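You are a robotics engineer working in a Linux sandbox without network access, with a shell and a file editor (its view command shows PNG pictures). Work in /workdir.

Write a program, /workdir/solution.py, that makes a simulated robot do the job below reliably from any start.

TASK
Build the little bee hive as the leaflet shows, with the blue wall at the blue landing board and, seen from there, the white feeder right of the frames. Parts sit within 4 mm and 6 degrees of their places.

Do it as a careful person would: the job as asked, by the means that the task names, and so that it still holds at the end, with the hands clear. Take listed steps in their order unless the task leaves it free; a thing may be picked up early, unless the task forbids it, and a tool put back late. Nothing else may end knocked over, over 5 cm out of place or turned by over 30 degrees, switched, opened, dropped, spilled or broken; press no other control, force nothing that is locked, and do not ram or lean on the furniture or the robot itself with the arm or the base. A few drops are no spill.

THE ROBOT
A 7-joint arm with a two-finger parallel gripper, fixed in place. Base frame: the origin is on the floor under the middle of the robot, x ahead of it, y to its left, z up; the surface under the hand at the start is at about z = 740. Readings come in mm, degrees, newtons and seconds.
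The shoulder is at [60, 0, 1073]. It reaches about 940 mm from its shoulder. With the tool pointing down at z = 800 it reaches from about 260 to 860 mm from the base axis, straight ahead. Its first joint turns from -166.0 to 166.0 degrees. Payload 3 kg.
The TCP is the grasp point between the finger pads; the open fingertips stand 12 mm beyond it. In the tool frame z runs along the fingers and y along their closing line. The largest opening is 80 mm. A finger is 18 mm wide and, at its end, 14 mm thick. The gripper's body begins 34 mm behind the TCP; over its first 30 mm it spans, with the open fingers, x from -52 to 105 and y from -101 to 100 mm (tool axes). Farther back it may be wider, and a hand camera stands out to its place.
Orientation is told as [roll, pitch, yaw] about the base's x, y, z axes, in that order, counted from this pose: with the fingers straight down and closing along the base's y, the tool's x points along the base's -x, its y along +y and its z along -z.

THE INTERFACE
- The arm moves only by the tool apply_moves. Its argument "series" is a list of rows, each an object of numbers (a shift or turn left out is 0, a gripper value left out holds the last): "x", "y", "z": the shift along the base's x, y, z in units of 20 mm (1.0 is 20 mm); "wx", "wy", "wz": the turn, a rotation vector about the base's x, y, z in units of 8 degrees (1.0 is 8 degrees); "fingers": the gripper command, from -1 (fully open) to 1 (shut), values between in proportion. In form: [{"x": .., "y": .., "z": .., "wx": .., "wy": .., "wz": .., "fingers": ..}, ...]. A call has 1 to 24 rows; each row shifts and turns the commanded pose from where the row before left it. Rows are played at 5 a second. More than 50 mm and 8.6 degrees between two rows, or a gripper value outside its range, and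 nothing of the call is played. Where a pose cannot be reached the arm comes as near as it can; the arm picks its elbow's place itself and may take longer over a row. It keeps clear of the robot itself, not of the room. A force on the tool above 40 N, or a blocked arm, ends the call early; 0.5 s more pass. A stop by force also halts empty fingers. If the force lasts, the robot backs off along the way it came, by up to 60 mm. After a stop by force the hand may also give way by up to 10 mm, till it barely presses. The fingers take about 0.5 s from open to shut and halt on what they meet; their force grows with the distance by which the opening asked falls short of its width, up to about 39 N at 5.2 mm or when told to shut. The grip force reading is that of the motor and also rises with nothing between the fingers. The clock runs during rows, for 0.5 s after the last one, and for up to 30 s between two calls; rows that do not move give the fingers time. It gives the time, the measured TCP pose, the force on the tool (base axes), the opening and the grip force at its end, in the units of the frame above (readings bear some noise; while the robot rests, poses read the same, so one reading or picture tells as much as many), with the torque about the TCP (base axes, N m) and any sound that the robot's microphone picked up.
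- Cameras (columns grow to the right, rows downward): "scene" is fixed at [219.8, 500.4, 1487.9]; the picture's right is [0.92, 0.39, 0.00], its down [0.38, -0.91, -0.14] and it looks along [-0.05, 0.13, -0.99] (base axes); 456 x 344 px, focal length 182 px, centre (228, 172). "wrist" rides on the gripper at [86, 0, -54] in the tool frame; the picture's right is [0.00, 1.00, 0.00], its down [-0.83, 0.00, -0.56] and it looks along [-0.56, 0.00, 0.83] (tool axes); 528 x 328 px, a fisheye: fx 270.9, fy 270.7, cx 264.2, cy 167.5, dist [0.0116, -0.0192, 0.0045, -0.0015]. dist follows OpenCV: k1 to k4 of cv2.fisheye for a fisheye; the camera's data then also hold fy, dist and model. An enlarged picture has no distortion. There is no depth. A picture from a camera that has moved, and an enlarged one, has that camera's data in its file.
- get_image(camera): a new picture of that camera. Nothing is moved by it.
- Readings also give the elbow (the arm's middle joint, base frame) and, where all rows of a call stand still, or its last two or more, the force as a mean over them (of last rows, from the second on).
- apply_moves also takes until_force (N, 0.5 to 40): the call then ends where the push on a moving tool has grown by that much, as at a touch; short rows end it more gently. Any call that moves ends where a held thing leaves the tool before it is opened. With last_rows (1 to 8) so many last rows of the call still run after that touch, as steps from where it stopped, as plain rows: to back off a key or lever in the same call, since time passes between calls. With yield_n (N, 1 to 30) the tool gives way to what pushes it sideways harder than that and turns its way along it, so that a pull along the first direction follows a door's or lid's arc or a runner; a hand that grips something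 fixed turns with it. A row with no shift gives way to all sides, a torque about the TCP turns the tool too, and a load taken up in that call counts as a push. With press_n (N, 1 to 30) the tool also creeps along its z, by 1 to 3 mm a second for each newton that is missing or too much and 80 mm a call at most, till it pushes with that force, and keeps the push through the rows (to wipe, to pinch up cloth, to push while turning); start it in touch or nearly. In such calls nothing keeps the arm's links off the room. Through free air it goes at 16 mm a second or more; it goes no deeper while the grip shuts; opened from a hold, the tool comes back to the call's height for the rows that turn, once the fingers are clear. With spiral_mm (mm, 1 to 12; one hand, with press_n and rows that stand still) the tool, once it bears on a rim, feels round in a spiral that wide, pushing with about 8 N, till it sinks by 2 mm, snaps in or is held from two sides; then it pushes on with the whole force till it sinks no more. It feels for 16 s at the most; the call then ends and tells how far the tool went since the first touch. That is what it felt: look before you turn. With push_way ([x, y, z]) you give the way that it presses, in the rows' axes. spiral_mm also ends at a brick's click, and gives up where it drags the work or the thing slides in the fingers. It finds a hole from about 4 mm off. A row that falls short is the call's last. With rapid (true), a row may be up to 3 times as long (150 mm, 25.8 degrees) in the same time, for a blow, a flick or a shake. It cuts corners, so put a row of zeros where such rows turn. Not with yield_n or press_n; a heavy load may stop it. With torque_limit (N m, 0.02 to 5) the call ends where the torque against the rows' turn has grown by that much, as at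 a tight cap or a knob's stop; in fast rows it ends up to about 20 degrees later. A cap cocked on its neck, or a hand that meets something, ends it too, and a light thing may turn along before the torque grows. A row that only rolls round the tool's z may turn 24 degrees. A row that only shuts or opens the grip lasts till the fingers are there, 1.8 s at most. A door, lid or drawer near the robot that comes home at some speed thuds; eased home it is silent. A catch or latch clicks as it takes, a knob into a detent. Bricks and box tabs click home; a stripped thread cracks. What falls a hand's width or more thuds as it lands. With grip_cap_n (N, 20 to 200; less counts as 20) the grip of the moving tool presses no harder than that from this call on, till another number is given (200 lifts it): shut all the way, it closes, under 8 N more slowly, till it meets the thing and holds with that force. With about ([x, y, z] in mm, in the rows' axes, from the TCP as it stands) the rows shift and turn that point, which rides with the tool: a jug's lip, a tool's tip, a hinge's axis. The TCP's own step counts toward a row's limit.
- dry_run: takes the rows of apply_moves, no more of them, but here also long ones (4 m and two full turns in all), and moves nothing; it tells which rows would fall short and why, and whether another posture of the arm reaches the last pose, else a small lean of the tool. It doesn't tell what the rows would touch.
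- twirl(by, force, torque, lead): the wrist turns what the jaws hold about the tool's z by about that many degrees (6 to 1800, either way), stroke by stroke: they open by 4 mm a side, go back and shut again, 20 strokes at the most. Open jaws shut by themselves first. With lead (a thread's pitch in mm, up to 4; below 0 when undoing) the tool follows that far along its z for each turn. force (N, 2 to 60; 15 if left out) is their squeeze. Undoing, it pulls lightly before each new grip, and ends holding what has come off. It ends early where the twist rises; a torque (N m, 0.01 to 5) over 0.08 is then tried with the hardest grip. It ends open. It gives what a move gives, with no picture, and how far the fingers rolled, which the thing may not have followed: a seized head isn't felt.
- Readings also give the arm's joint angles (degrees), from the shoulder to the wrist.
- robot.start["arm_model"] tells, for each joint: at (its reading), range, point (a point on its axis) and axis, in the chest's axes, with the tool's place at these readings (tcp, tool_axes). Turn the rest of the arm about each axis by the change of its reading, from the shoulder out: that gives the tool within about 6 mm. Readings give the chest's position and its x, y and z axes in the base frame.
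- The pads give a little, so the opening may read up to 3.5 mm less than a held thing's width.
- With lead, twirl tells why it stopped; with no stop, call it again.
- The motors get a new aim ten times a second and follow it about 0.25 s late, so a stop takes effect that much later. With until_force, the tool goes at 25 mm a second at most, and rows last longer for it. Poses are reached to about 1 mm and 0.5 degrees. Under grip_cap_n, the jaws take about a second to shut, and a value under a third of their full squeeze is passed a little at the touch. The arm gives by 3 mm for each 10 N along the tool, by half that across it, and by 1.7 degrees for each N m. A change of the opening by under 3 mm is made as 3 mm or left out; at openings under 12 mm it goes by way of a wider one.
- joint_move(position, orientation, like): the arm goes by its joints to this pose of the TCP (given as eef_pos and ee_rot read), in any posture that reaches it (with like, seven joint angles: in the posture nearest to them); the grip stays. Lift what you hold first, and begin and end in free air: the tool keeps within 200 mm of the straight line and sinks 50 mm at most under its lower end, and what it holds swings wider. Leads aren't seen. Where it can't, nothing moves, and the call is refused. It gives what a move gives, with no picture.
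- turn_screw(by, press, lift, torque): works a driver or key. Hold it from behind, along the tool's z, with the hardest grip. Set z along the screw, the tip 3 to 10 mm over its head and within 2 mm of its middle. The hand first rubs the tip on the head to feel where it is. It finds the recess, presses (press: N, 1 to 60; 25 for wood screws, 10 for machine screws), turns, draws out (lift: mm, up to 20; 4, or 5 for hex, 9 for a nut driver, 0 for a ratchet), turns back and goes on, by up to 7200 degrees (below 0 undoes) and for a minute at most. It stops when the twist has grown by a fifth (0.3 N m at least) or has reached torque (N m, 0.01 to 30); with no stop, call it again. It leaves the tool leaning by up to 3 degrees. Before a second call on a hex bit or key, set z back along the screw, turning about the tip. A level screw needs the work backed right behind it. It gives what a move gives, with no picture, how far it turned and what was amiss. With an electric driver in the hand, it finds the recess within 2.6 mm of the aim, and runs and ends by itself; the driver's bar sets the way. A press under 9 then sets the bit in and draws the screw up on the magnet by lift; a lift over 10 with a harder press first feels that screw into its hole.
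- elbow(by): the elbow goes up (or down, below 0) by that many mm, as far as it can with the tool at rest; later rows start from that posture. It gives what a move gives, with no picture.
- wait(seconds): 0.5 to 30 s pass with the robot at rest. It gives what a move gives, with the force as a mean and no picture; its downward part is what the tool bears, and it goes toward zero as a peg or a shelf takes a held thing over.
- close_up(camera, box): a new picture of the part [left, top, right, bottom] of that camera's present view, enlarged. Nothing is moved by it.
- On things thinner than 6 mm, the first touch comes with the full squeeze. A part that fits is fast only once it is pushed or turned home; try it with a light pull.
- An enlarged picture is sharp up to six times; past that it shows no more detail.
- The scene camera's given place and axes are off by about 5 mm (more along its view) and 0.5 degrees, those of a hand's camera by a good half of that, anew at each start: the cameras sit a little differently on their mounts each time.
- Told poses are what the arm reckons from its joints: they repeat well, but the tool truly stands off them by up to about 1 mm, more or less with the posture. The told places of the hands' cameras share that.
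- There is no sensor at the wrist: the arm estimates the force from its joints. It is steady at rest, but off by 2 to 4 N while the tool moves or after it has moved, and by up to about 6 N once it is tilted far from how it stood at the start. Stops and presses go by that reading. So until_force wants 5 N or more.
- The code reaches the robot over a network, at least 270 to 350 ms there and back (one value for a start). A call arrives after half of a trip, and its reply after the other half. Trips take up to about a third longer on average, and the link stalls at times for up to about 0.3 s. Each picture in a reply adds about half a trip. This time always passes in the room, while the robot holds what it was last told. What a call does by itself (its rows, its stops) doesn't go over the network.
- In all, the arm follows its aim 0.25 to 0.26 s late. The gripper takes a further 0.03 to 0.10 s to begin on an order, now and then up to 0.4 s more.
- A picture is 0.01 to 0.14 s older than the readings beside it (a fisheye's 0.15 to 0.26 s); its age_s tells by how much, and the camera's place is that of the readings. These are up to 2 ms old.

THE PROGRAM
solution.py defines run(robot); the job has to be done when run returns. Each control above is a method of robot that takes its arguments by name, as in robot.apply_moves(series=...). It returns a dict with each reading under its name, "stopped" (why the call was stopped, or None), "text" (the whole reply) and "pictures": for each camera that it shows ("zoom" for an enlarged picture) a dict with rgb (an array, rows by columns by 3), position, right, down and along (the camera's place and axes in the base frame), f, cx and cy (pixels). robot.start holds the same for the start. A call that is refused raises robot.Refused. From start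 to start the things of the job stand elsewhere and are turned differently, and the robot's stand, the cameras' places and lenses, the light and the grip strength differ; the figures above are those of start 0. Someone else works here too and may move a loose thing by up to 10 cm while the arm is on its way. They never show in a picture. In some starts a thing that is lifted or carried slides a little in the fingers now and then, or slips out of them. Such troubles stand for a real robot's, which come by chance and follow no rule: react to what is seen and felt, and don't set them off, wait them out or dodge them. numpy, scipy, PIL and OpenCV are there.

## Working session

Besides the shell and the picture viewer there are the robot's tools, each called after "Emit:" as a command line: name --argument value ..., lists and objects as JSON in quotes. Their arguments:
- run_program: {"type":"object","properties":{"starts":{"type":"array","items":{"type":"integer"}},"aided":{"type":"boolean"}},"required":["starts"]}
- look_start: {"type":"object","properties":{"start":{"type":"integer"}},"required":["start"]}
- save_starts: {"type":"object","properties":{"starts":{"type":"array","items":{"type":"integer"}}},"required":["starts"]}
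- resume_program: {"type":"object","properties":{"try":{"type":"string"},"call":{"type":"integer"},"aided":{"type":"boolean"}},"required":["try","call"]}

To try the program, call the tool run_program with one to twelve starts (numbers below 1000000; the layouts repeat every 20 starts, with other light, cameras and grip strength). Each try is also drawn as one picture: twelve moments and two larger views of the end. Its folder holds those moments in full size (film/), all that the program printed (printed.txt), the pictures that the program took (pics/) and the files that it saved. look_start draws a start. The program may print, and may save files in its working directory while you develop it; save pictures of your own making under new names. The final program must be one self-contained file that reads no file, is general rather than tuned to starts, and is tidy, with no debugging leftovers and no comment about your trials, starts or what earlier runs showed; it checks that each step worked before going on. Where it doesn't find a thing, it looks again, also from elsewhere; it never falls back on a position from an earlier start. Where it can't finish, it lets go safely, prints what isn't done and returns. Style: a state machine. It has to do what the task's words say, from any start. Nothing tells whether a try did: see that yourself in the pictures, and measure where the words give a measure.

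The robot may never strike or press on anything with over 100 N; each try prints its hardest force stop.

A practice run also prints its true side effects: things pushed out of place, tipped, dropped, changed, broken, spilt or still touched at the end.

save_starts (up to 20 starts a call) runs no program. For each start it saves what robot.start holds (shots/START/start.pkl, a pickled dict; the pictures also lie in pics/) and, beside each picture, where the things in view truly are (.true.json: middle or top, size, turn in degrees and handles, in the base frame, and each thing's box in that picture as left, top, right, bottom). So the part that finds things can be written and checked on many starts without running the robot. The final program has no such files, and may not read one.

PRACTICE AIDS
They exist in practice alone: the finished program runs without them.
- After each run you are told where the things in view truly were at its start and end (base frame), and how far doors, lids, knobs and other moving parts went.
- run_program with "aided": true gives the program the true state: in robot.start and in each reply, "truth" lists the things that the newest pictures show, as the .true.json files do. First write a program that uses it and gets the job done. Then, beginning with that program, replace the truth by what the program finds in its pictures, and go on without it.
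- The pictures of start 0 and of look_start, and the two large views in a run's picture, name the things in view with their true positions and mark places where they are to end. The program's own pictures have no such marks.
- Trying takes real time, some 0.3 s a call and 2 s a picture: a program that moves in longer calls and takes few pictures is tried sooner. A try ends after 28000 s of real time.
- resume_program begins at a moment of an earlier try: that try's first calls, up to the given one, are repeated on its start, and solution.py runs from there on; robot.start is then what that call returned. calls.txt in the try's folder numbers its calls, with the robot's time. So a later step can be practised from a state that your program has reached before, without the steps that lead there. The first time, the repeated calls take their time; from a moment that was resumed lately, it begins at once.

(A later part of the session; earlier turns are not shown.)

```bash
cd /workdir && diff -r src src_062; cat mk.sh; cat xq.py; cat rs0.py; cat devtail.py; cat x_hook.py 2>/dev/null
```

```text
diff -r src/i_build.py src_062/i_build.py
103,113c103
<         return self.arm.cross(target, joints, self.load) or (self.ease() and self.arm.cross(target, joints, self.load))
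< 
<     def ease(self):
<         """Moves the hand level to where the arm has room, as beside the camera's mast it has none. Tells if it had to."""
<         hand = self.arm.hand
<         way = (self.spot(np.clip(self.kinematics.azimuth(hand[:3, 3]), -80, 80), 520) - hand[:3, 3]) * [1, 1, 0]
<         if np.linalg.norm(way) < 60:
<             return False
<         note("ease", hand[:3, 3], way)
<         self.arm.follow([shifted(hand, way)], slack=np.inf)
<         return True
---
>         return self.arm.cross(target, joints, self.load)
#!/bin/bash
cd /workdir; cat src/*.py devtail.py > solution.py; python -c "import solution" && wc -l solution.py
# xq.py START exp.py : dev build + experiment(B) run from call 1 of a try on that start
import sys,pickle,base64,zlib,subprocess,numpy as np
s=pickle.load(open(f'shots/{sys.argv[1]}/start.pkl','rb')); s={k:v for k,v in s.items() if k!='truth'}
w=dict(s['pictures']['wrist']); w['rgb']=np.zeros_like(w['rgb']); s['pictures']={'wrist':w}
subprocess.run(['./mk.sh'])
open('solution.py','a').write(f'''
import base64, zlib
def run(robot):
    global BUILDER, START
    class Proxy:
        start = pickle.loads(zlib.decompress(base64.b64decode({base64.b64encode(zlib.compress(pickle.dumps(s))).decode()!r})))
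        def __getattr__(self, n): return getattr(robot, n)
    START = Proxy.start; BUILDER = Builder(Proxy())
    BUILDER.arm.reading = robot.wait(seconds=0.5)
    experiment(BUILDER); _dump()
'''+open(sys.argv[2]).read())
# rs0.py START [extra]: dev build that resumes after call 1 of a try on that start
import sys,pickle,base64,zlib,subprocess,numpy as np
s=pickle.load(open(f'shots/{sys.argv[1]}/start.pkl','rb'))
s={k:v for k,v in s.items() if k not in('truth',)}; w=dict(s['pictures']['wrist']); w['rgb']=np.zeros_like(w['rgb']); s['pictures']={'wrist':w}
subprocess.run(['./mk.sh'])
open('solution.py','a').write(f'''

_run = run
def run(robot):
    import base64, zlib
    class Proxy:
        start = pickle.loads(zlib.decompress(base64.b64decode({base64.b64encode(zlib.compress(pickle.dumps(s))).decode()!r})))
        def __getattr__(self, n): return getattr(robot, n)
    _run(Proxy())
'''+(sys.argv[2] if len(sys.argv)>2 else '')+'\n')


# ---- development wrapper
import pickle, time, traceback, os
NOTES, SHOTS, SNAPS = ['0 STATE start'], [], []
RESUME = None
def _fmt(w):
    if isinstance(w, (str, bool, np.bool_)) or w is None: return str(w)
    try: return np.array2string(np.round(np.array(w, float), 2), separator=',', suppress_small=True, max_line_width=300).replace(' ', '')
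    except Exception: return str(w)
def _dump():
    open('notes.txt', 'w').write('\n'.join(NOTES) + '\n'); pickle.dump(SHOTS, open('shots.pkl', 'wb')); pickle.dump(SNAPS, open('snaps.pkl', 'wb'))
def note(*what):
    B = BUILDER
    NOTES.append(f"{B.arm.reading['t']:.0f} " + ' '.join(_fmt(w) for w in what))
    if what[:2] == ('STATE', 'choose'):
        SNAPS.append(dict(t=B.arm.reading['t'], start=START, left=len(B.todo), floor=B.bench.floor, mount=B.arm.mount, sag=B.arm.sag, gains=B.arm.gains, opening=B.arm.opening,
                          loose=[(p.kind.name, p.T) for p in B.bench.loose], built=[T for _, T in B.bench.built],
                          homes=[(k.name, T) for k, T in B.bench.homes], ground=B.bench.ground.solids))
_shoot = Arm.shoot
def _shoot2(self, points=None):
    v = _shoot(self, points); B = BUILDER
    SHOTS.append(dict(jpg=cv2.imencode('.png', v.rgb)[1], told=v.told, f=v.f, c=v.c, hand=v.hand, gap=self.gap, mount=self.mount, sag=self.sag, gains=self.gains, note=len(NOTES),
                      name=[n for n in NOTES if 'STATE' in n][-1].split()[-1], left=len(B.todo), floor=B.bench.floor, held=B.held, kind=B.part and B.part.kind.name,
                      part=None if B.part is None else B.part.T, loose=[(p.kind.name, p.T) for p in B.bench.loose], built=[T for _, T in B.bench.built]))
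    NOTES.append(f'   shot {len(SHOTS)-1}')
    return v
Arm.shoot = _shoot2
_play = Arm.play
def _play2(self, rows, **o):
    r = _play(self, rows, **o)
    if r and ('until_force' not in o or '40' in self.reading['stopped']): note('STOP', self.reading['stopped'], str(rows[0]), str(o))
    elif r: note('stop', self.reading['stopped'][:110])
    return r
Arm.play = _play2
_print = print
def print(*a):
    note('PRINT', *a); _print(*a)
def run(robot):
    global BUILDER, START
    t = time.process_time(); now = robot.start
    if RESUME:
        import base64, zlib
        s = pickle.loads(zlib.decompress(base64.b64decode(RESUME)))
        class Proxy:
            start = s['start']
            def __getattr__(self, n): return getattr(robot, n)
        B = BUILDER = Builder(Proxy()); START = s['start']
        if 'eef_pos' not in now: now = robot.wait(seconds=0.5)
        B.arm.reading, B.arm.mount, B.arm.opening, B.bench.floor = now, s['mount'], s['opening'], s['floor']
        B.arm.sag, B.arm.gains = s.get('sag', 0.0), s.get('gains', 1.0)
        for T in s['built'][1:]: B.bench.add(B.todo.pop(0).kind.shape, T)
        kinds = {k.name: k for k in KIT}
        B.bench.loose = [Part(kinds[n], T) for n, T in s['loose']]
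        B.bench.homes = [(kinds[n], T) for n, T in s.get('homes', s['loose'])]; B.bench.racks = racks(B.bench.homes); B.bench.ground = Shape(s['ground'], step=500)
        B.find_floor = B.choose
        if 'experiment' in globals(): B.run = lambda: experiment(B)
    else:
        START = {k: v for k, v in now.items() if k != 'pictures'}; START['pictures'] = {'wrist': dict(now['pictures']['wrist'])}
        START['pictures']['wrist']['rgb'] = np.zeros_like(now['pictures']['wrist']['rgb'])
        BUILDER = Builder(robot)
    try: BUILDER.run()
    except Exception: _print(traceback.format_exc()[-1500:])
    _print(f"t={BUILDER.arm.reading['t']:.0f} cpu={time.process_time()-t:.0f} shots={len(SHOTS)}")
    _dump()
def experiment(B):
    arm, K = B.arm, B.kinematics
    q0 = arm.joints
    for j in range(4):
        for d in (-10, 10):
            q = q0 + d * np.eye(7)[j]; ok = arm.jump(K.forward(q)[0], q)
            _print(j + 1, d, ok, arm.joints)
            if ok: arm.jump(K.forward(q0)[0], q0)
    B.robot.get_image(camera='wrist')
```

```bash
cd /workdir && rm -rf src && cp -r src_062 src && cat src/d_arm.py src/e_move.py
```

```text
# ---------------------------------------------------------------- the arm's joints

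def spin(axis, angles):
    """Rotation matrices about one axis."""
    return Rotation.from_rotvec(np.multiply.outer(angles, axis), degrees=True).as_matrix()


def turned(R, v):
    return np.einsum("...ij,...j->...i", R, v)


def swing(axis, a, b):
    """The angles about the axis that turn the vectors a towards the vectors b."""
    return np.degrees(np.arctan2(np.cross(a, b) @ axis, np.sum(a * b, axis=-1) - (a @ axis) * (b @ axis)))


def double_swing(outer, inner, a, b, side):
    """The angles about two square axes that turn a into b, and where that can be done."""
    rest = np.sum(b * b, axis=-1) - (b @ outer) ** 2 - (a @ inner) ** 2
    between = (np.multiply.outer(b @ outer, outer) + np.multiply.outer(a @ inner, inner)
               + np.multiply.outer(side * np.sqrt(np.maximum(rest, 0)), np.cross(outer, inner)))
    return swing(outer, between, b), swing(inner, a, between), rest >= 0


class Kinematics:
    """The arm's seven joints in closed form, from the model that the robot gives at the start."""

    def __init__(self, start):
        model, chest = start["arm_model"], np.array(start["chest position"], float)
        self.zero = np.array(model["at"], float)
        self.low, self.high = np.array(model["range"], float).T
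        self.points = np.array(model["point"]) + chest
        self.axes = unit(np.array(model["axis"], float))
        self.hand = np.eye(4)
        self.hand[:3, :3] = Rotation.from_matrix(np.array(model["tool_axes"]).T * [-1, 1, -1]).as_matrix()
        self.hand[:3, 3] = model["tcp"] + chest
        self.shoulder, self.elbow, self.wrist = self.points[[0, 3, 4]]

    def forward(self, q):
        """The hand's pose, and a point on each joint's axis."""
        T, points = np.eye(4), []
        for point, axis, angle in zip(self.points, self.axes, q - self.zero):
            points.append(apply(T, point))
            T[:3, :3] = T[:3, :3] @ spin(axis, angle)
            T[:3, 3] = points[-1] - T[:3, :3] @ point
        return T @ self.hand, np.array(points)

    def solutions(self, hand):
        """Rows of joint angles that give this pose of the hand, for all angles of the last joint."""
        a = self.axes
        last, wrist_side, shoulder_side = (g.ravel() for g in np.meshgrid(
            np.arange(self.low[6], self.high[6], 2.0) - self.zero[6], (-1, 1), (-1, 1)))
        G = hand @ inv(self.hand)
        R = G[:3, :3] @ spin(a[6], -last)
        reach = self.shoulder - apply(G, self.points[6]) - turned(R, self.wrist - self.points[6])
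        upper, fore = self.shoulder - self.elbow, self.wrist - self.elbow
        cos = (upper @ upper + fore @ fore - np.sum(reach ** 2, axis=1)) / 2 / np.sqrt((upper @ upper) * (fore @ fore))
        opening = swing(a[3], fore, upper)
        bend = opening - np.sign(opening) * np.degrees(np.arccos(np.clip(cos, -1, 1)))
        t6, t5, wrist_ok = double_swing(a[5], a[4], turned(spin(a[3], -bend), upper) - fore,
                                        turned(R.transpose(0, 2, 1), reach), wrist_side)
        R = R @ spin(a[5], t6) @ spin(a[4], t5) @ spin(a[3], -bend)
        t1, t2, shoulder_ok = double_swing(a[0], a[1], np.tile(a[2], (len(R), 1)), R @ a[2], shoulder_side)
        t3 = swing(a[2], a[3], turned(spin(a[1], -t2) @ spin(a[0], -t1) @ R, a[3]))
        middle = (self.low + self.high) / 2
        q = wrap(np.c_[t1, t2, t3, bend, -t5, -t6, last] + self.zero - middle) + middle
        return q[(np.abs(cos) < 1) & wrist_ok & shoulder_ok & np.all((q > self.low + 2) & (q < self.high - 2), axis=1)]

    def cost(self, q):
        """Small for an upright elbow, a plain wrist and joints far from the ends of their ranges."""
        zone = np.array([25, 25, 25, 14, 25, 25, 20])
        low = self.low + [0, 0, 0, 24, 0, 0, 0]    # the elbow is straight before its range ends
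        strain = np.maximum(1 - np.minimum(self.high - q, q - low) / zone, 0)
        return 4 * np.sum(strain ** 2, axis=-1) + (q[..., 2] / 70) ** 2 + (q[..., 4] / 110) ** 2

    def follow(self, path):
        """The easiest way through a list of hand poses: its cost and the joint angles at each pose."""
        costs, chains = None, None
        for T in path:
            q = self.solutions(T)
            if len(q) == 0:
                return np.inf, None
            if chains is None:
                costs, chains = self.cost(q), q[:, None]
                continue
            jump = np.abs(q[:, None] - chains[None, :, -1]).max(2)
            total = np.maximum(costs, self.cost(q)[:, None]) + (jump / 60) ** 4
            costs, chains = total.min(1), np.concatenate([chains[total.argmin(1)], q[:, None]], axis=1)
        return costs.min(), chains[costs.argmin()]

    def legs(self, start, end, corners, splits=3):
        """Postures that lead from start to end so that the hand, with these corners, neither sinks nor swings wide."""
        def place(q):
            return self.forward(q)[0][:3, 3]

        def lows(q):
            T = self.forward(q)[0]
            return np.array([T[2, 3], apply(T, corners)[:, 2].min()])

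        way, level = np.linspace(start, end, 9), np.minimum(lows(start), lows(end))
        places = np.array([place(q) for q in way])
        radii = np.linalg.norm(places[:, :2], axis=1)
        swerve = np.linalg.norm(places - np.linspace(places[0], places[-1], 9), axis=1).max()
        if not splits or (swerve < 180 and radii.min() > min(radii[0], radii[-1], 340) - 40
                          and all((level - lows(q)).max() < 35 for q in way)):
            return [end]
        middle = way[4]
        aim = unit(unit(places[0, :2]) + unit(places[-1, :2])) * np.clip((radii[0] + radii[-1]) / 2, 400, 600)
        for _ in range(10):
            here = place(middle)
            lever = np.array([place(middle + step) - here for step in np.eye(7)]).T
            lack = np.r_[aim - here[:2], (level - lows(middle)).max() + 10]
            step = lever.T @ np.linalg.solve(lever @ lever.T + np.eye(3), lack)
            middle = np.clip(middle + step * min(1, 15 / (np.abs(step).max() + 1e-9)), self.low + 5, self.high - 5)
        return self.legs(start, middle, corners, splits - 1) + self.legs(middle, end, corners, splits - 1)

    def azimuth(self, point):
        return np.degrees(np.arctan2(point[1] - self.shoulder[1], point[0] - self.shoulder[0]))


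# ---------------------------------------------------------------- moving and looking

class Trouble(Exception):
    """A step did not work."""


class Arm:
    """The robot's controls, in terms of poses of the hand."""

    def __init__(self, robot):
        self.robot = robot
        self.reading = robot.start
        self.kinematics = Kinematics(robot.start)
        self.lens = robot.start["pictures"]["wrist"]
        self.mount, self.sag, self.gains = np.eye(4), 0.0, 1.0
        self.camera = inv(self.hand) @ View(self.lens).told
        self.opening = self.gap

    @property
    def hand(self):
        return shifted(pose(*self.reading["eef_pos"], *self.reading["ee_rot"][::-1]), -self.sag * UP)

    @property
    def joints(self):
        return np.array(self.reading["joint angles"], float)

    @property
    def gap(self):
        return float(self.reading["finger_gap"])

    @staticmethod
    def rows(start, end, stride, twist):
        shift, turn = end[:3, 3] - start[:3, 3], turn_between(start, end)
        count = max(1, int(np.ceil(max(np.linalg.norm(shift) / stride, np.linalg.norm(turn) / twist))))
        row = np.r_[shift / 20, turn / 8] / count
        return [dict(zip(("x", "y", "z", "wx", "wy", "wz"), map(float, row)))] * count

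    def play(self, rows, **options):
        """Plays the rows and tells whether they were stopped."""
        for first in range(0, len(rows), 24):
            self.reading = self.robot.apply_moves(series=rows[first:first + 24], **options)
            if self.reading["stopped"]:
                return True
        return False

    def glide(self, target, stride=35.0, **options):
        """Goes straight to the target, by stride mm a row, and tells whether something stopped it."""
        return self.play(self.rows(self.hand, target, stride, 7.0), **options)

    def follow(self, path, stride=35.0, slack=12.0):
        """Goes through free air along a list of poses, to within slack of the last."""
        rows = [row for a, b in zip([self.hand] + path, path) for row in self.rows(a, b, stride, 7.0)]
        if self.play(rows + [{"x": 0.0}]):
            raise Trouble(f"the arm was stopped: {self.reading['stopped']}")
        if self.off(path[-1])[0] > slack:
            raise Trouble("the arm fell short")

    def off(self, target):
        return np.linalg.norm(target[:3, 3] - self.hand[:3, 3]), np.linalg.norm(turn_between(self.hand, target))

    def settle(self, target):
        """Takes out what the arm stands off a target in free air."""
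        for _ in range(3):
            shift, turn = self.off(target)
            if shift < 0.35 and turn < 0.2:
                break
            self.play(self.rows(self.hand, target, 20.0, 5.0) + [{"x": 0.0}])

    def can_follow(self, path):
        rows = [row for a, b in zip([self.hand] + path, path) for row in self.rows(a, b, 60.0, 60.0)]
        return "fall short" not in self.robot.dry_run(series=rows[:24])["text"]

    def jump(self, target, like):
        """Goes by the joints to the target, and tells whether the robot did so."""
        angles = Rotation.from_matrix(target[:3, :3]).as_euler("xyz", degrees=True)
        try:
            self.reading = self.robot.joint_move(position=(target[:3, 3] + self.sag * UP).tolist(),
                                                 orientation=angles.tolist(), like=like.tolist())
        except self.robot.Refused as refusal:
            note("refused", str(refusal), self.hand[:3, 3], self.joints, target[:3, 3], angles, like)
            return False
        if self.reading["stopped"]:
            raise Trouble(f"the arm was stopped: {self.reading['stopped']}")
        return self.off(target)[0] < 10

    def cross(self, target, like, load):
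        """Goes through free air to a far target, by the joints or else straight, and tells whether it got there."""
        corners = np.vstack([apply(T, shape.corners) for shape, T in outfit(np.eye(4), self.gap, load)])
        for q in self.kinematics.legs(self.joints, like, corners)[:-1]:
            note("leg", q)
            self.jump(self.kinematics.forward(q)[0], q)
        if not (self.jump(target, like) or self.jump(target, self.joints)) and self.can_follow([target]):
            self.follow([target])
        return self.off(target)[0] < 12

    def open_to(self, opening):
        self.opening = float(np.clip(opening, 0, 80))
        self.play([{"fingers": 1 - self.opening / 40}])

    def viewpoint(self, point, distance, yaw, pitch):
        """The pose of the hand from which its camera looks straight at the point."""
        T = pose(yaw=yaw, pitch=pitch)
        return shifted(T, point - apply(T @ self.camera, distance * UP))

    def shoot(self, points=None):
        """A picture of the hand's camera: a wide one, or one that just takes in the points."""
        middle, size = np.array([self.lens["cx"], self.lens["cy"]]), np.array(self.lens["rgb"].shape[1::-1])
        low, high = middle - self.lens["f"] * np.array([[0.72, 0.44], [-0.72, -0.44]])
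        if points is not None:
            p = apply(inv(self.hand @ self.camera), points)
            angle = np.arctan2(np.linalg.norm(p[:, :2], axis=1, keepdims=True), p[:, 2:])
            uv = middle + unit(p[:, :2]) * angle * self.lens["f"]
            low = np.clip(uv.min(0) - 15, 0, size - 90)
            high = np.clip(uv.max(0) + 15, low + 90, size)
        picture = self.robot.close_up(camera="wrist", box=[*map(int, low), *map(int, high)])["pictures"]["zoom"]
        view = View(picture, self.mount, self.sag, self.gains)
        view.ride(view.T @ inv(self.camera @ self.mount), self.gap)
        return view
```

```bash
cd /workdir && sed -n 1,340p src/i_build.py
```

```text
# ---------------------------------------------------------------- the state machine

HIGH = TABLE + 285.0                     # the hand stays above this over parts of the table that it does not know
HINT, THERE, SURE = 0.25, 0.38, 0.5      # beliefs: worth a closer look, still in its place, settled
STANCES = [(0, 20), (-65, 4), (65, 4), (0, 52), (0, -5), (0, 32), (-50, 20), (50, 20), (0, 8), (0, 44),
           (180, 20), (180, 4), (0, -18), (-50, 44), (50, 44), (180, 44), (0, 60)]     # turn and pitch of a look
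HOPS = 1.7 * np.array([(0, 0), (1, 0), (-1, 0), (0, 1), (0, -1), (0, 0), (1, 1), (-1, -1), (-1, 1), (1, -1),
                       (0, 0), (2, 0), (-2, 0), (0, 2), (0, -2)])     # shifts of the aim after misses, five to a grip
SEATED = 3.2                             # how far from its seat a part may be seen
WALLS = (END_KIND, BACK_KIND, BLUE_KIND)
PATIENCE = 18                            # troubles in one step before the work is given up


def note(*what):
    pass


class Builder:
    """Each state is a method that returns the next state."""

    def __init__(self, robot):
        self.robot, self.arm, self.bench = robot, Arm(robot), Bench()
        self.kinematics = self.arm.kinematics
        self.todo = leaflet_steps()
        self.lookouts, self.close_ups = [], []
        self.part = self.plan = self.origin = self.aim = None
        self.held = self.looks = None    # the held part's pose in the hand: as it is taken to be, as last seen
        self.aside, self.share = None, 0.0    # the first picture of that look, and how well it fitted
        self.troubles, self.misses = 0, Counter()

    def run(self):
        state = self.find_floor
        while state:
            note("STATE", state.__name__)
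            try:
                state = state()
            except (Trouble, self.robot.Refused) as trouble:
                print(f"{self.step.kind.name if self.todo else 'at the end'}: {trouble}")
                self.troubles += 1
                if state == self.withdraw:
                    state = self.report
                else:
                    state = self.recover if self.troubles < PATIENCE + 3 else self.withdraw

    @property
    def step(self):
        return self.todo[0]

    @property
    def load(self):
        return [] if self.held is None else [(self.part.kind.shape, self.held)]

    @property
    def seats(self):
        return [self.bench.floor @ seat for seat in self.step.seats]

    @property
    def goal(self):
        """Where the held part is to go; a seat moves with the floor board."""
        planned = self.plan.place.goal
        if self.plan.purpose != BUILD:
            return planned
        return min(self.seats, key=lambda seat: np.linalg.norm(turn_between(seat, planned)))

    @property
    def sideways(self):
        return self.plan.purpose == BUILD and self.step.way[2] == 0

    # ---- getting about

    def lack(self, level):
        return level - heights(outfit(self.arm.hand, self.arm.gap, self.load))[0]

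    def rise(self, level):
        """Lifts the hand and its load to the level: straight up, and where the arm cannot do so, by its joints."""
        arm = self.arm
        if self.lack(level) > 6:
            arm.play(arm.rows(arm.hand, shifted(arm.hand, self.lack(level) * UP), 30.0, 7.0))
        for share in (0, 0.2, 0.4):
            if self.lack(level) > 40:
                outward = arm.hand[:3, 3] * [1, 1, 0]
                target = shifted(arm.hand, self.lack(level) * UP + share * (520 * unit(outward) - outward))
                postures = [q for q in self.kinematics.solutions(target) if np.abs(q - arm.joints).max() < 40]
                if postures:
                    note("unbend", share, arm.joints)
                    costs = [np.abs(q - arm.joints).max() / 10 + self.kinematics.cost(q) for q in postures]
                    arm.jump(target, postures[np.argmin(costs)])

    def travel(self, target, joints):
        """Goes over the things on the table to a pose that is above them all, and tells whether it got there."""
        shift, turn = self.arm.off(target)
        skyline = self.bench.skyline(self.part)
        if (self.lack(skyline) < 0 and shift < 150 and turn < 20 and np.abs(joints - self.arm.joints).max() < 40
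                and self.arm.can_follow([target])):
            self.arm.follow([target])
            return True
        self.rise(skyline + 55)
        self.check_hold()
        if self.lack(skyline) > 0:
            raise Trouble("the arm does not get clear of the table")
        return self.arm.cross(target, joints, self.load)

    def go_to(self, hand):
        """Travels to a pose if that is easy to reach, and tells whether it did."""
        cost, joints = self.kinematics.follow([hand])
        return cost < 3 and self.travel(hand, joints[0])

    def looks_at(self, point, radius=None):
        """Pictures of a place from high up, each from another side, enlarged to the radius if one is given."""
        azimuth, level = self.kinematics.azimuth(point), max(HIGH, self.bench.skyline() + 60)
        around, stands, taken = point + ring(12, 0, 8), [], []
        for turn, pitch in STANCES:
            hands = (self.arm.viewpoint(point, distance, azimuth + turn, pitch) for distance in range(250, 990, 15))
            stands.append(next(T for T in hands if heights(outfit(T, 80))[0] > level))
        for hand in sorted(stands, key=lambda T: self.bench.hidden((T @ self.arm.camera)[:3, 3], around) > 0.6):
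            along = (hand @ self.arm.camera)[:3, 2]
            if all(along @ other < 0.945 for other in taken) and self.go_to(hand):
                taken.append(along)
                yield self.arm.shoot(radius and point + ring(radius, 0, 8))

    def pictures(self, point, count, radius=None):
        return list(itertools.islice(self.looks_at(point, radius), count))

    def spot(self, azimuth, radius):
        return apply(pose(*self.kinematics.shoulder[:2], TABLE, azimuth), [radius, 0, 0])

    # ---- getting to know the table

    def find_floor(self):
        self.arm.open_to(80)
        view = self.arm.shoot()
        self.arm.gains = white_balance([view], [apply(T, SHANK) for _, T in fingers(view.hand, 80)], SHANK_TINT)
        scene = [View(self.robot.get_image(camera="scene")["pictures"]["scene"])] * (self.troubles < 2)
        round_trip = (self.pictures(self.spot(azimuth, 560), 1) for azimuth in (60, 20, -20, -60, 100, -100))
        for views in itertools.chain([scene], round_trip):
            for rating, T in locate(views, FLOOR_KIND, self.kinematics.shoulder, 900):
                note("floor", rating, T[:2, 3])
                if rating > THERE:
                    self.bench.floor = T
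                    return self.calibrate
        raise Trouble("the floor board is not to be seen")

    def calibrate(self):
        """Looks at the floor board from several sides, which tells how the camera sits and how it tints things."""
        centre = apply(self.bench.floor, BOARD * UP)
        azimuth = self.kinematics.azimuth(centre)
        radius = np.linalg.norm((centre - self.kinematics.shoulder)[:2]) + 75
        self.lookouts = [self.arm.shoot() for turn in (34, -28, 0)
                         if self.go_to(self.arm.viewpoint(self.spot(azimuth + turn, radius), 490, azimuth + turn, 18))]
        found = locate(self.lookouts[-1:], FLOOR_KIND, centre, 250)
        if not found or found[0][0] < HINT:
            raise Trouble("the floor board is not where it seemed to be")
        floor = found[0][1]
        near = [self.arm.shoot(apply(floor, 1.1 * FLOOR.corners))
                for turn, pitch, distance in ((-80, 5, 330), (0, 34, 300), (80, 5, 330), (0, 0, 300))
                if self.go_to(self.arm.viewpoint(apply(floor, BOARD * UP), distance, azimuth + turn, pitch))]
        mount, sag, floor = calibrate(self.lookouts + near, floor)
        gains = white_balance(self.lookouts + near, [apply(floor, p) for _, p in FLOOR_KIND.spots], FLOOR_TINT)
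        for view in self.lookouts + near:
            view.balance(gains)
        beliefs = [belief([view], FLOOR_KIND, floor) for view in near]
        note("cal", found[0][0], mount[:3, 3], sag, beliefs, floor[:2, 3], yaw_of(floor), self.arm.gains, gains)
        if len(near) < 2 or min(beliefs) < SURE:
            raise Trouble("the pictures of the floor board do not agree")
        self.arm.mount, self.arm.sag, self.arm.gains, self.bench.floor = mount, sag, gains, floor
        return self.survey

    def survey(self):
        for kind, count in KIT.items():
            if len(self.bench.of(kind)) < count:
                self.find(kind, count)
        self.bench.take_stock()
        self.lookouts, self.troubles = [], 0
        return self.choose

    def places(self):
        """Places on the table around the floor board."""
        azimuth = self.kinematics.azimuth(self.bench.floor[:3, 3])
        return [self.spot(azimuth + turn, radius) for turn, radius in
                ((25, 360), (-15, 400), (-25, 780), (25, 720), (0, 700), (55, 500), (-50, 560))]

    def sights(self):
        """Sets of pictures to search: those at hand, then new ones from more and more places."""
        yield self.lookouts
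        yield from (views for _, views in self.close_ups[::-1])
        yield from (self.pictures(place, 1) for place in self.places())

    def find(self, kind, count):
        """Searches until count parts of the kind are known that stand as they should, and tells whether they are."""
        bench, doubted = self.bench, []
        for views in self.sights():
            missing = count - len(bench.of(kind))
            for rating, T in locate(views, kind, bench.floor[:3, 3], 680, bench.things(), missing + 1):
                if rating > HINT and not any(alike(kind, T, U, 8) for U in doubted):
                    doubted.append(T)
                    note("hint", kind.name, rating, T[:2, 3])
                    self.examine(kind, T)
                    if len(bench.of(kind)) >= count:
                        return True
        return False

    def examine(self, kind, T):
        """Looks closer, from two sides, at what may be a part, and notes it if it is one."""
        bench, centre = self.bench, apply(T, kind.shape.centre)
        at_hand = [views for point, views in self.close_ups
                   if np.linalg.norm((point - centre)[:2]) + kind.shape.radius < 165]
        for views in at_hand[-1:] + [None]:
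            if views is None:
                views = self.pictures(centre, 2, max(kind.shape.radius + 30, 130))
                self.close_ups.append((centre, views))
            if len(views) < 2:
                continue
            fits = [bench.sight_part(views, kind, T)]
            if fits[0][1] < 0.65:
                fits += [bench.sight_part(views, kind, guess)
                         for _, guess in locate(views, kind, centre, kind.shape.radius + 20, bench.things())]
            U, rating = max(fits, key=lambda fit: fit[1])
            note("examined", kind.name, rating, U[:3, 3], yaw_of(U))
            if rating > SURE and not overlaps(kind.shape, U, bench.things()):
                return bench.loose.append(Part(kind, U))

    # ---- taking a part

    def choose(self):
        """Picks the part for the next step, and plans how to move it."""
        step, bench = self.step, self.bench
        self.part, self.close_ups = None, []
        if self.troubles >= PATIENCE:
            return self.withdraw
        if not bench.of(step.kind) and not self.find(step.kind, 1):
            raise Trouble("it is not to be seen")
        for fallen, method in itertools.product((True, False), (self.direct_plan, self.indirect_plan)):
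            plans = [(method(part), part) for part in bench.of(step.kind) if part.fallen == fallen]
            if any(plan for plan, _ in plans):
                self.plan, self.part = min((p for p in plans if p[0]), key=lambda p: p[0].pick.cost + p[0].place.cost)
                note("plan", step.kind.name, self.plan.purpose, self.plan.pick.cost, self.plan.place.cost, self.plan.pick.grip.hand[:3, 3], tilt_of(self.plan.pick.grip.hand), self.plan.place.drop)
                self.troubles += 0.5 * (self.plan.purpose != BUILD)
                return self.approach
        self.part = max(bench.of(step.kind), key=lambda part: part.fallen)
        self.part.failures = []
        self.troubles += 1
        raise Trouble("there is no way to move it")

    def direct_plan(self, part):
        return self.bench.planner(self.kinematics, part).plan(self.step, part.T, self.seats)

    def indirect_plan(self, part):
        """A plan that first brings the part to where it can be taken better, or that pushes it into place."""
        step, bench, planner = self.step, self.bench, self.bench.planner(self.kinematics, part)
        flat, seat = on_table(part.kind.shape, part.T) is not None, self.seated(part.T, 12)
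        return (seat is not None and part.kind in HANGING and planner.nudge(part.kind.shape, part.T, seat)
                or flat and planner.slide(step, part.T, self.seats, bench.ground)
                or self.set_down_plan(part, planner)
                or seat is None and planner.drag(step, part.T, bench.ground))

    def set_down_plan(self, part, planner):
        """A plan to set the part down elsewhere. The round plug, on its head, may be taken as turned any way."""
        berths = self.bench.berths(part, self.step.lies)
        for turn in [45] * 8 if part.kind is PLUG_KIND and tilt_of(part.T) > 150 else [0]:
            part.T = part.T @ pose(yaw=turn)
            plan = planner.set_down(self.step, part.T, self.seats, berths)
            if plan:
                return plan
        return None

    def still_there(self):
        """Fits the part to a new picture. Returns how far it is from where it was taken to be, or None."""
        part = self.part
        view = self.arm.shoot(apply(part.T, part.kind.shape.centre) + ring(part.kind.shape.radius + 20, 0, 8))
        if len(view.edges(part.kind.shape, part.T, self.bench.things(part))[0]) < 30:
            return 0.0
        T = self.bench.sight_part([view], part.kind, part.T, part)[0]
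        rating = self.bench.confirms([view], part, T)
        note("there", rating, apply(inv(part.T), T[:3, 3]), yaw_of(inv(part.T) @ T))
        if rating < THERE:
            return None
        way, part.T = separation(part.kind.shape, T, part.T), T
        return way

    def approach(self):
        """Goes above the part and then near it, checking each time that it is still where it was."""
        arm, part, pick = self.arm, self.part, self.plan.pick
        hand, clear, top = pick.route.path
        if arm.gap < 70:
            arm.open_to(80)
        onward = self.plan.place.route.path[1:] if self.plan.purpose in (SLIDE, DRAG, NUDGE) else []
        if not (self.travel(top, pick.route.joints) and arm.can_follow([clear, hand, *onward])):
            part.failures.append(hand)
            self.troubles += 0.5
            note("banned")
            return self.choose
        for near in (False, True):
            arm.follow([backed_off(part.T @ pick.grip.hand, 45) if near else clear])
            way = self.still_there()
            if way is None or way > 5:
                print(f"{part.kind.name}: it has moved")
                self.troubles += 0.5
                arm.follow([clear, top])
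                return self.search if way is None else self.choose
        return {DRAG: self.drag, NUDGE: self.nudge}.get(self.plan.purpose, self.grasp)

    def take_hold(self):
        """Shuts the fingers on the part and tells whether they hold it. If not, they open again."""
        arm, pick = self.arm, self.plan.pick
        hand = self.part.T @ pick.grip.hand
        arm.open_to(pick.opening)
        met = arm.glide(hand, 5.0, until_force=10)
        if not met:
            arm.settle(hand)
            arm.open_to(0)
        note("gap", met, arm.gap, arm.off(hand), arm.reading["ft_force"])
        if met or abs(arm.gap - pick.grip.width) > 4:
            print(f"{self.part.kind.name}: the fingers did not get hold of it")
            self.troubles += 1
            arm.open_to(pick.opening)
            return False
        self.held = self.looks = inv(pick.grip.hand)
        return True

    def grasp(self):
        self.origin = self.part.T
        if not self.take_hold():
            self.part.failures.append(self.origin @ self.plan.pick.grip.hand)
            self.arm.follow(self.plan.pick.route.path[1:], 15.0)
            return self.search
        return self.slide if self.plan.purpose == SLIDE else self.lift

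    def slide(self):
        path = self.plan.place.route.path
        self.arm.follow(path[1:-2], 12.0)
        T = self.arm.hand @ self.held
        self.part.T = slid(self.origin, [*(T - self.origin)[:2, 3], yaw_of(T @ inv(self.origin))])
        self.arm.open_to(self.plan.pick.opening)
        self.held = None
        self.arm.follow(path[-2:])
        return self.choose

    def drag(self):
```

```bash
cd /workdir && sed -n 340,680p src/i_build.py
```

```text
    def drag(self):
        """Presses the shut fingers on the part and draws it along."""
        arm, path = self.arm, self.plan.place.route.path
        shift = path[-3][:3, 3] - path[0][:3, 3]
        arm.open_to(0)
        arm.glide(shifted(self.part.T @ self.plan.pick.grip.hand, -8 * UP), 2.5, until_force=6)
        arm.glide(shifted(arm.hand, -2.5 * UP), 2.0)
        arm.glide(shifted(arm.hand, shift), 4.0)
        note("dragged", shift, arm.reading["ft_force"])
        arm.follow([shifted(arm.hand, 20 * UP), *path[-2:]], 20.0)
        self.part.T = shifted(self.part.T, shift)
        return self.search

    def nudge(self):
        """Pushes a part that hangs off centre along its notches, with the shut fingers."""
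        arm, path = self.arm, self.plan.place.route.path
        print(f"{self.part.kind.name}: it hangs off centre")
        arm.open_to(0)
        if not arm.glide(path[0], 5.0, until_force=8):
            arm.settle(path[0])
            arm.glide(path[-3], 2.0, until_force=8)
            note("nudged", arm.off(path[-3]), arm.reading["ft_force"])
            arm.follow([path[0]], 8.0)
        arm.follow(self.plan.pick.route.path[1:], 15.0)
        self.part.T = self.plan.place.goal
        return self.search

    # ---- bringing it to its place

    def holding(self):
        return abs(self.arm.gap - self.plan.pick.grip.width) < 5

    def check_hold(self):
        if self.held is not None and not self.holding():
            raise Trouble("it slipped out of the fingers")

    def lift(self):
        """Lifts the part as far as the arm comes. One that sticks in a sideways seat is drawn out first."""
        arm, step, seat = self.arm, self.step, self.seats[0]
        if step.way[2] == 0 and np.linalg.norm((self.part.T - seat)[:3, 3]) < step.depth + 8:
            arm.follow([shifted(arm.hand, -(step.depth + 4) * seat[:3, :3] @ step.way + 0.5 * UP)], 4.0)
        arm.follow([shifted(arm.hand, 20 * UP)], 7.0)
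        arm.follow(self.plan.pick.route.path[1:], 25.0, slack=np.inf)
        self.check_hold()
        return self.carry

    def carry(self):
        arm, route = self.arm, self.plan.place.route
        self.part.T = arm.hand @ self.held
        if not (self.travel(route.path[-1], route.joints) and arm.can_follow(route.path[-2::-1])):
            self.part.failures.append(self.origin @ self.plan.pick.grip.hand)
            raise Trouble("the arm cannot reach its place")
        return self.align

    def sight_held(self, view):
        """Fits the held part to a picture, and tells whether it has moved in the fingers since the last look.

        A slide is made up for if it is more than the camera's error. An end wall shows too little to tell its slide.
        """
        shape, plain = self.part.kind.shape, self.part.kind is not END_KIND
        self.check_hold()
        looks, share = fit_in_hand(view.in_hand(self.aside), shape, self.looks, -view.hand[2, :3], search=plain)
        moved = share < self.share - 0.18 or (plain and separation(shape, self.looks, looks) > 5)
        foot = shape.corners[:, 2].min() * UP
        shift = apply(inv(self.held) @ looks, foot) - foot
        turn = np.linalg.norm(turn_between(self.held, looks))
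        beside = [0, looks[1, 3] - self.held[1, 3], 0]
        note("held", share, shift, turn, moved)
        self.share = share
        if share > 0.5:
            self.looks = looks if plain else shifted(self.held, beside)
        if share > 0.5 and plain:
            if np.linalg.norm(shift[:2]) > 3.5 or turn * shape.radius > 210:
                self.held = shifted(looks, np.negative(beside))
            elif abs(shift[2]) > 3.5:
                self.held = self.held @ pose(z=shift[2])
        self.part.T = view.hand @ self.held
        return moved

    def sight_hive(self, views):
        """Fits the hive to the pictures, as far as they show it, and tells how far it has moved."""
        bench, before = self.bench, self.bench.floor
        if not bench.shows_hive(views):
            return 0.0
        for span in (0, 125):
            floor, rating = bench.sight_hive(views, span)
            note("hive", span, rating, (inv(before) @ floor)[:2, 3], yaw_of(inv(before) @ floor))
            way = separation(FLOOR, before, floor)
            if rating > (THERE if way < 4 else SURE):
                bench.floor = floor
                return way
        raise Trouble("the hive is not where it was")

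    def align(self):
        """Brings the part to just before its goal, by what two pictures show of both."""
        arm, building, path = self.arm, self.plan.purpose == BUILD, self.plan.place.route.path
        arm.follow([path[-2], shifted(path[-2], path[-2][:3, :2] @ [8, 6] * [1, 1, 0])])
        self.aside, self.part.T = arm.shoot(), arm.hand @ self.held
        if building and self.sight_hive([self.aside]) > 10:
            return self.reroute
        near = shifted(self.goal @ inv(self.held),
                       path[1][:3, 3] - path[0][:3, 3] if self.sideways else (self.step.depth + 25) * UP)
        arm.follow([shifted(near, max(path[-2][2, 3] - near[2, 3] - 20, 0) * UP), near], 20.0)
        view = arm.shoot()
        self.sight_held(view)
        if building and self.sight_hive([view]) > 10:
            return self.reroute
        return self.set_before if self.sideways else self.enter

    def reroute(self):
        """Plans the way anew, as the hive has been moved."""
        print("The hive has moved.")
        planner = self.bench.planner(self.kinematics, self.part)
        place = planner.place(self.step, self.plan.pick.grip.width, self.held, self.seats)
        if not place:
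            raise Trouble("its place is out of reach with this grip")
        self.plan = self.plan._replace(place=place)
        self.rise(planner.skyline + 55)
        return self.carry

    def stray(self):
        """How far the aim is put off because the held part's foot is seen beside the place it is taken to have.

        A post's peg is in plain view, so its line of sight counts in full.
        """
        hand, shape = self.arm.hand, self.part.kind.shape
        eye = (hand @ self.arm.camera @ self.arm.mount)[:3, 3]
        taken, seen = (apply(hand @ T, shape.corners[:, 2].min() * UP) - eye for T in (self.held, self.looks))
        plain = shape is POST and tilt_of(hand) < 30
        stray = seen * taken[2] / seen[2] - taken if plain else 0.6 * (seen - taken) * [1, 1, 0]
        note("stray", stray)
        return np.clip(stray, -3, 3)

    def set_before(self):
        """Sets the block down on the floor board, before the entrance."""
        arm, step, seat = self.arm, self.step, self.goal
        T = shifted(seat, seat[:3, :2] @ (HOPS[self.misses[BUILD] % 3] - (step.depth + 2) * step.way[:2]))
        hand = shifted(T @ inv(self.held), -self.stray())
        arm.settle(shifted(hand, 9 * UP))
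        arm.glide(shifted(hand, -4 * UP), 1.0, until_force=5)
        note("set", arm.hand[2, 3] - hand[2, 3])
        self.check_hold()
        arm.open_to(self.plan.pick.grip.width + 10)
        self.part.T, self.held = T, None
        self.misses[BUILD] += 1
        return self.push_in

    def push_in(self):
        """Pushes the block home with the fingertips."""
        arm, step, seat = self.arm, self.step, self.goal
        hand, way = seat @ self.plan.pick.grip.hand, seat[:3, :3] @ step.way
        tips = np.vstack([apply(T, shape.solids[0]) for shape, T in fingers(hand, 0)])
        tips = tips[tips[:, 2] < heights([(step.kind.shape, seat)])[1]]
        home = shifted(hand, ((apply(seat, step.kind.shape.corners) @ way).min() - (tips @ way).max()) * way)
        start = shifted(home, -(step.depth + 5) * way)
        arm.follow([start], 10.0)
        arm.open_to(24)
        arm.settle(start)
        arm.glide(shifted(home, 2.5 * way), 2.0, until_force=8)
        note("pushed", (home[:3, 3] - arm.hand[:3, 3]) @ way, bool(arm.reading["stopped"]), arm.reading["ft_force"])
        arm.follow([shifted(home, -8 * way), shifted(start, 50 * UP)], 15.0)
        arm.open_to(80)
        return self.verify

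    def enter(self):
        """Feels the part into the mouth of its seat, after each miss a little to another side."""
        arm, step, goal, drop = self.arm, self.step, self.goal, self.plan.place.drop
        hop = HOPS[self.misses[self.plan.purpose] % len(HOPS)]
        self.aim = shifted(goal @ inv(self.held), goal[:3, :2] @ hop * [1, 1, 0] + drop * UP - self.stray())
        depth = step.depth - drop
        arm.settle(shifted(self.aim, (depth + 24) * UP))
        stopped = depth > 12 and arm.glide(shifted(self.aim, (depth - 9) * UP), 2.5, until_force=7)
        note("entry", hop, stopped, arm.hand[2, 3] - self.aim[2, 3], arm.reading["ft_force"], arm.reading["torque"])
        stopped = stopped and arm.hand[2, 3] - self.aim[2, 3] > depth - 2
        self.check_hold()
        swung = step.kind in WALLS and self.sight_held(arm.shoot())
        return self.miss if stopped or swung else self.lower

    def lower(self):
        """Lowers the part till it bears on its seat."""
        arm, aim = self.arm, self.aim
        arm.glide(shifted(aim, 4 * UP), 4.0, until_force=12)
        note("slide", bool(arm.reading["stopped"]), arm.hand[2, 3] - aim[2, 3], arm.reading["ft_force"], arm.reading["torque"])
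        arm.glide(shifted(aim, -(0 if self.plan.place.drop else 12) * UP), 1.0, until_force=7)
        note("seat", bool(arm.reading["stopped"]), arm.hand[2, 3] - aim[2, 3], arm.reading["ft_force"], arm.reading["torque"])
        self.check_hold()
        return self.miss if arm.hand[2, 3] - aim[2, 3] > max(self.step.depth / 3, 10) else self.release

    def miss(self):
        """Lifts a part that did not go in. After five misses it is put back, or let go if that was being done."""
        purpose = self.plan.purpose
        self.misses[purpose] += 1
        last = self.misses[purpose] % 5 == 0
        if last and purpose != BUILD:
            return self.release
        self.arm.follow([shifted(self.aim, (self.step.depth + 25) * UP)], 10.0)
        if last:
            raise Trouble("it does not go in")
        return self.align

    def release(self):
        arm, part, width, path = self.arm, self.part, self.plan.pick.grip.width, self.plan.place.route.path
        planner = self.bench.planner(self.kinematics, part)
        arm.open_to(planner.opening(arm.hand, width, (20, 14, 9, 6), 0.7) or width + 3.5)
        part.T, self.held = self.goal, None
        arm.follow([shifted(arm.hand, 20 * UP)], 10.0)
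        arm.follow([shifted(arm.hand, (path[-2][2, 3] - arm.hand[2, 3]) * UP)], 25.0)
        arm.open_to(80)
        return self.verify if self.plan.purpose == BUILD else self.search

    # ---- checking it

    def seated(self, T, within=SEATED):
        """The seat in which a part at pose T sits, or None."""
        kind = self.step.kind
        for seat in self.seats:
            D = inv(seat) @ T
            turn = np.linalg.norm(turn_between(seat, T)) if kind.period else tilt_of(D)
            if np.linalg.norm(apply(D, kind.shape.centre) - kind.shape.centre) < within and turn < 4.5:
                return seat
        return None

    def verify(self):
        """Checks in a picture that the part sits in its seat. The roof hides the hive, but was felt to go over it."""
        bench, part = self.bench, self.part
        views = [self.arm.shoot()]
        self.sight_hive(views)
        part.T = self.goal
        fits = [refine(views, part.kind, part.T @ pose(yaw=turn), bench.things(part), lift=1.5)
                for turn in part.kind.twists]
        rating, T = max(((bench.confirms(views, part, T), T) for T in fits), key=lambda fit: fit[0])
        note("verify", bench.shows_hive(views), rating, (inv(part.T) @ T)[:3, 3], yaw_of(inv(part.T) @ T))
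        if rating > SURE and (bench.shows_hive(views) or part.kind is ROOF_KIND):
            if self.off_centre(T):
                part.T = T
                return self.recentre
            if self.seated(T) is not None:
                return self.advance
        return self.search

    def off_centre(self, T):
        """Whether a part at pose T is the roof, down on the hive and worth a shift, as a small offset is at first."""
        return (self.step.kind is ROOF_KIND and self.plan.purpose == BUILD and self.seated(T, 9) is not None
                and self.seated(T, min(2.4 + 0.4 * self.misses[NUDGE], SEATED)) is None and self.troubles < PATIENCE)

    def recentre(self):
        """Shifts the roof, which has play on the hive, to its place without lifting it off."""
        arm, route, grip = self.arm, self.plan.place.route, self.plan.pick.grip
        print("roof: it sits off centre")
        self.troubles += 1
        self.misses[NUDGE] += 1
        if not self.travel(route.path[-1], route.joints):
            raise Trouble("the arm cannot reach its place")
        arm.follow([route.path[-2], shifted(self.part.T @ grip.hand, 30 * UP)])
        if not self.take_hold():
            return self.search
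        self.aim = self.goal @ grip.hand
        arm.follow([shifted(arm.hand, 4 * UP), shifted(self.aim, 7 * UP)], 1.5)
        arm.settle(shifted(self.aim, 7 * UP))
        return self.lower

    def advance(self):
        bench, part = self.bench, self.part
        bench.loose.remove(part)
        bench.add(part.kind.shape, inv(bench.floor) @ part.T)
        self.part, self.troubles, self.misses = None, 0, Counter()
        self.todo.pop(0)
        return self.choose if self.todo else self.withdraw

    # ---- when things go wrong

    def recover(self):
        bench = self.bench
        if bench.ground is None:
            return self.find_floor if self.troubles < PATIENCE else self.withdraw
        if self.held is not None and self.holding():
            if self.plan.purpose != SLIDE:
                return self.put_back
            self.arm.open_to(self.plan.pick.opening)
        if self.held is not None:
            self.part.T, self.held = self.arm.hand @ self.held, None
            note("dropped from", self.part.T[:3, 3], "rest", self.origin[:3, 3])
        self.rise(bench.skyline(self.part) + 55)
        return self.search if self.part else self.choose

    def put_back(self):
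        """Takes the held part back to where it came from, to be taken anew."""
        self.plan = Plan(SET_DOWN, self.plan.pick, Place(0, self.origin, 0, self.plan.pick.route))
        self.rise(self.bench.skyline(self.part) + 55)
        return self.carry

    def search(self):
        """Looks from several sides for the part, which may lie anyhow, and at what stands around it."""
        bench, part = self.bench, self.part
        last = np.r_[apply(part.T, part.kind.shape.centre)[:2], TABLE + 50]
        self.arm.open_to(80)
        for place, radius in [(last, 170), (last, 300), *((place + 40 * UP, 220) for place in self.places())]:
            views = self.pictures(place, 4, radius)
            rating, T = bench.seek(views, part, place, radius + 40)
            note("seek", rating, *([] if T is None else [T[:3, 3], yaw_of(T), tilt_of(T)]))
            if rating > SURE:
                break
        else:
            bench.loose.remove(part)
            self.part = None
            raise Trouble("it is not to be seen")
        part.T = T
        self.sight_hive(views)
        if self.off_centre(T):
            return self.recentre
        seat = self.seated(T)
        if seat is not None:
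            part.T = seat
            return self.advance
        part.fallen = True
        bench.review(views, part)
        self.troubles += 0.5
        return self.choose

    # ---- ends

    def withdraw(self):
        """Sets down what may still be held, and takes the hand clear."""
        if self.held is not None:
            self.arm.glide(shifted(self.arm.hand, -300 * UP), 5.0, until_force=8)
            self.arm.open_to(self.arm.gap + 12)
            self.held = None
        self.rise(self.bench.skyline() + 80)
        return self.report

    def report(self):
        print("Not done: " + ", ".join(step.kind.name for step in self.todo) if self.todo else "The hive is built.")


def run(robot):
    Builder(robot).run()
```

```bash
cd /workdir && ls runs | tail -30; ls runs/063_start254 runs/063_start254/film; head -40 runs/063_start254/calls.txt | cut -c1-260; cat runs/063_start254/printed.txt | head; cat runs/067*/printed.txt
```

```text
055_start240
055_start241
055_start242
055_start243
055_start244
055_start245
055_start246
055_start247
055_start252
057_start244
058_start238
060_start242
062_start238
062_start242
062_start244
063_start248
063_start249
063_start250
063_start251
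063_start253
063_start254
063_start255
063_start256
063_start257
063_start258
063_start259
063_start260
065_start254
066_start254
067_start254
runs/063_start254:
calls.txt
film
film.png
pics
printed.txt
solution.py

runs/063_start254/film:
00_0s.png
01_30s.png
02_61s.png
03_116s.png
04_174s.png
05_295s.png
06_412s.png
07_601s.png
08_705s.png
09_877s.png
10_1030s.png
11_1222s.png
1 1.1 s apply_moves
2 1.4 s close_up
3 1.9 s get_image
4 4.3 s dry_run
5 5.2 s dry_run
6 6.1 s dry_run
7 7.1 s apply_moves
8 7.4 s close_up
9 7.9 s get_image
10 10.4 s dry_run
11 11.3 s dry_run
12 12.3 s dry_run
13 13.3 s apply_moves
14 13.6 s close_up
15 14.0 s get_image
16 15.1 s dry_run
17 16.0 s dry_run
18 17.1 s dry_run
19 18.0 s dry_run
20 18.9 s dry_run
21 19.8 s dry_run
22 20.8 s dry_run
23 21.8 s dry_run
24 22.6 s dry_run
25 23.6 s dry_run
26 24.8 s dry_run
27 25.7 s dry_run
28 26.6 s dry_run
29 27.8 s dry_run
30 28.9 s dry_run
31 30.1 s dry_run
32 31.0 s dry_run
33 32.2 s dry_run
34 33.1 s dry_run
35 34.4 s dry_run
36 35.2 s dry_run
37 36.5 s dry_run
38 37.7 s dry_run
39 38.9 s dry_run
40 40.1 s dry_run
post: the floor board is not where it seemed to be
post: the floor board is not where it seemed to be
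post: the floor board is not to be seen
notched wall: the arm was stopped: stopped in row 4: the held thing left the tool; the commanded pose is now the measured one
roof: it has moved
roof: it sits off centre
The hive is built.
1 -10 False [ 54.  -41.3  55.4 136.2  34.5  73.6  90.3]
1 10 True [ 64.1 -41.5  55.4 136.3  34.5  73.6  90.2]
2 -10 True [ 54.1 -51.5  55.3 136.3  34.5  73.6  90. ]
2 10 False [ 54.1 -41.1  55.3 136.2  34.3  73.7  90.4]
3 -10 False [ 54.1 -41.1  55.3 136.2  34.3  73.7  90.4]
3 10 True [ 54.5 -41.   65.1 136.4  34.2  73.1  90.5]
4 -10 True [ 54.4 -41.   55.2 126.3  34.2  73.3  90.6]
4 10 False [ 54.3 -41.4  55.2 136.4  34.5  73.4  90.4]
```

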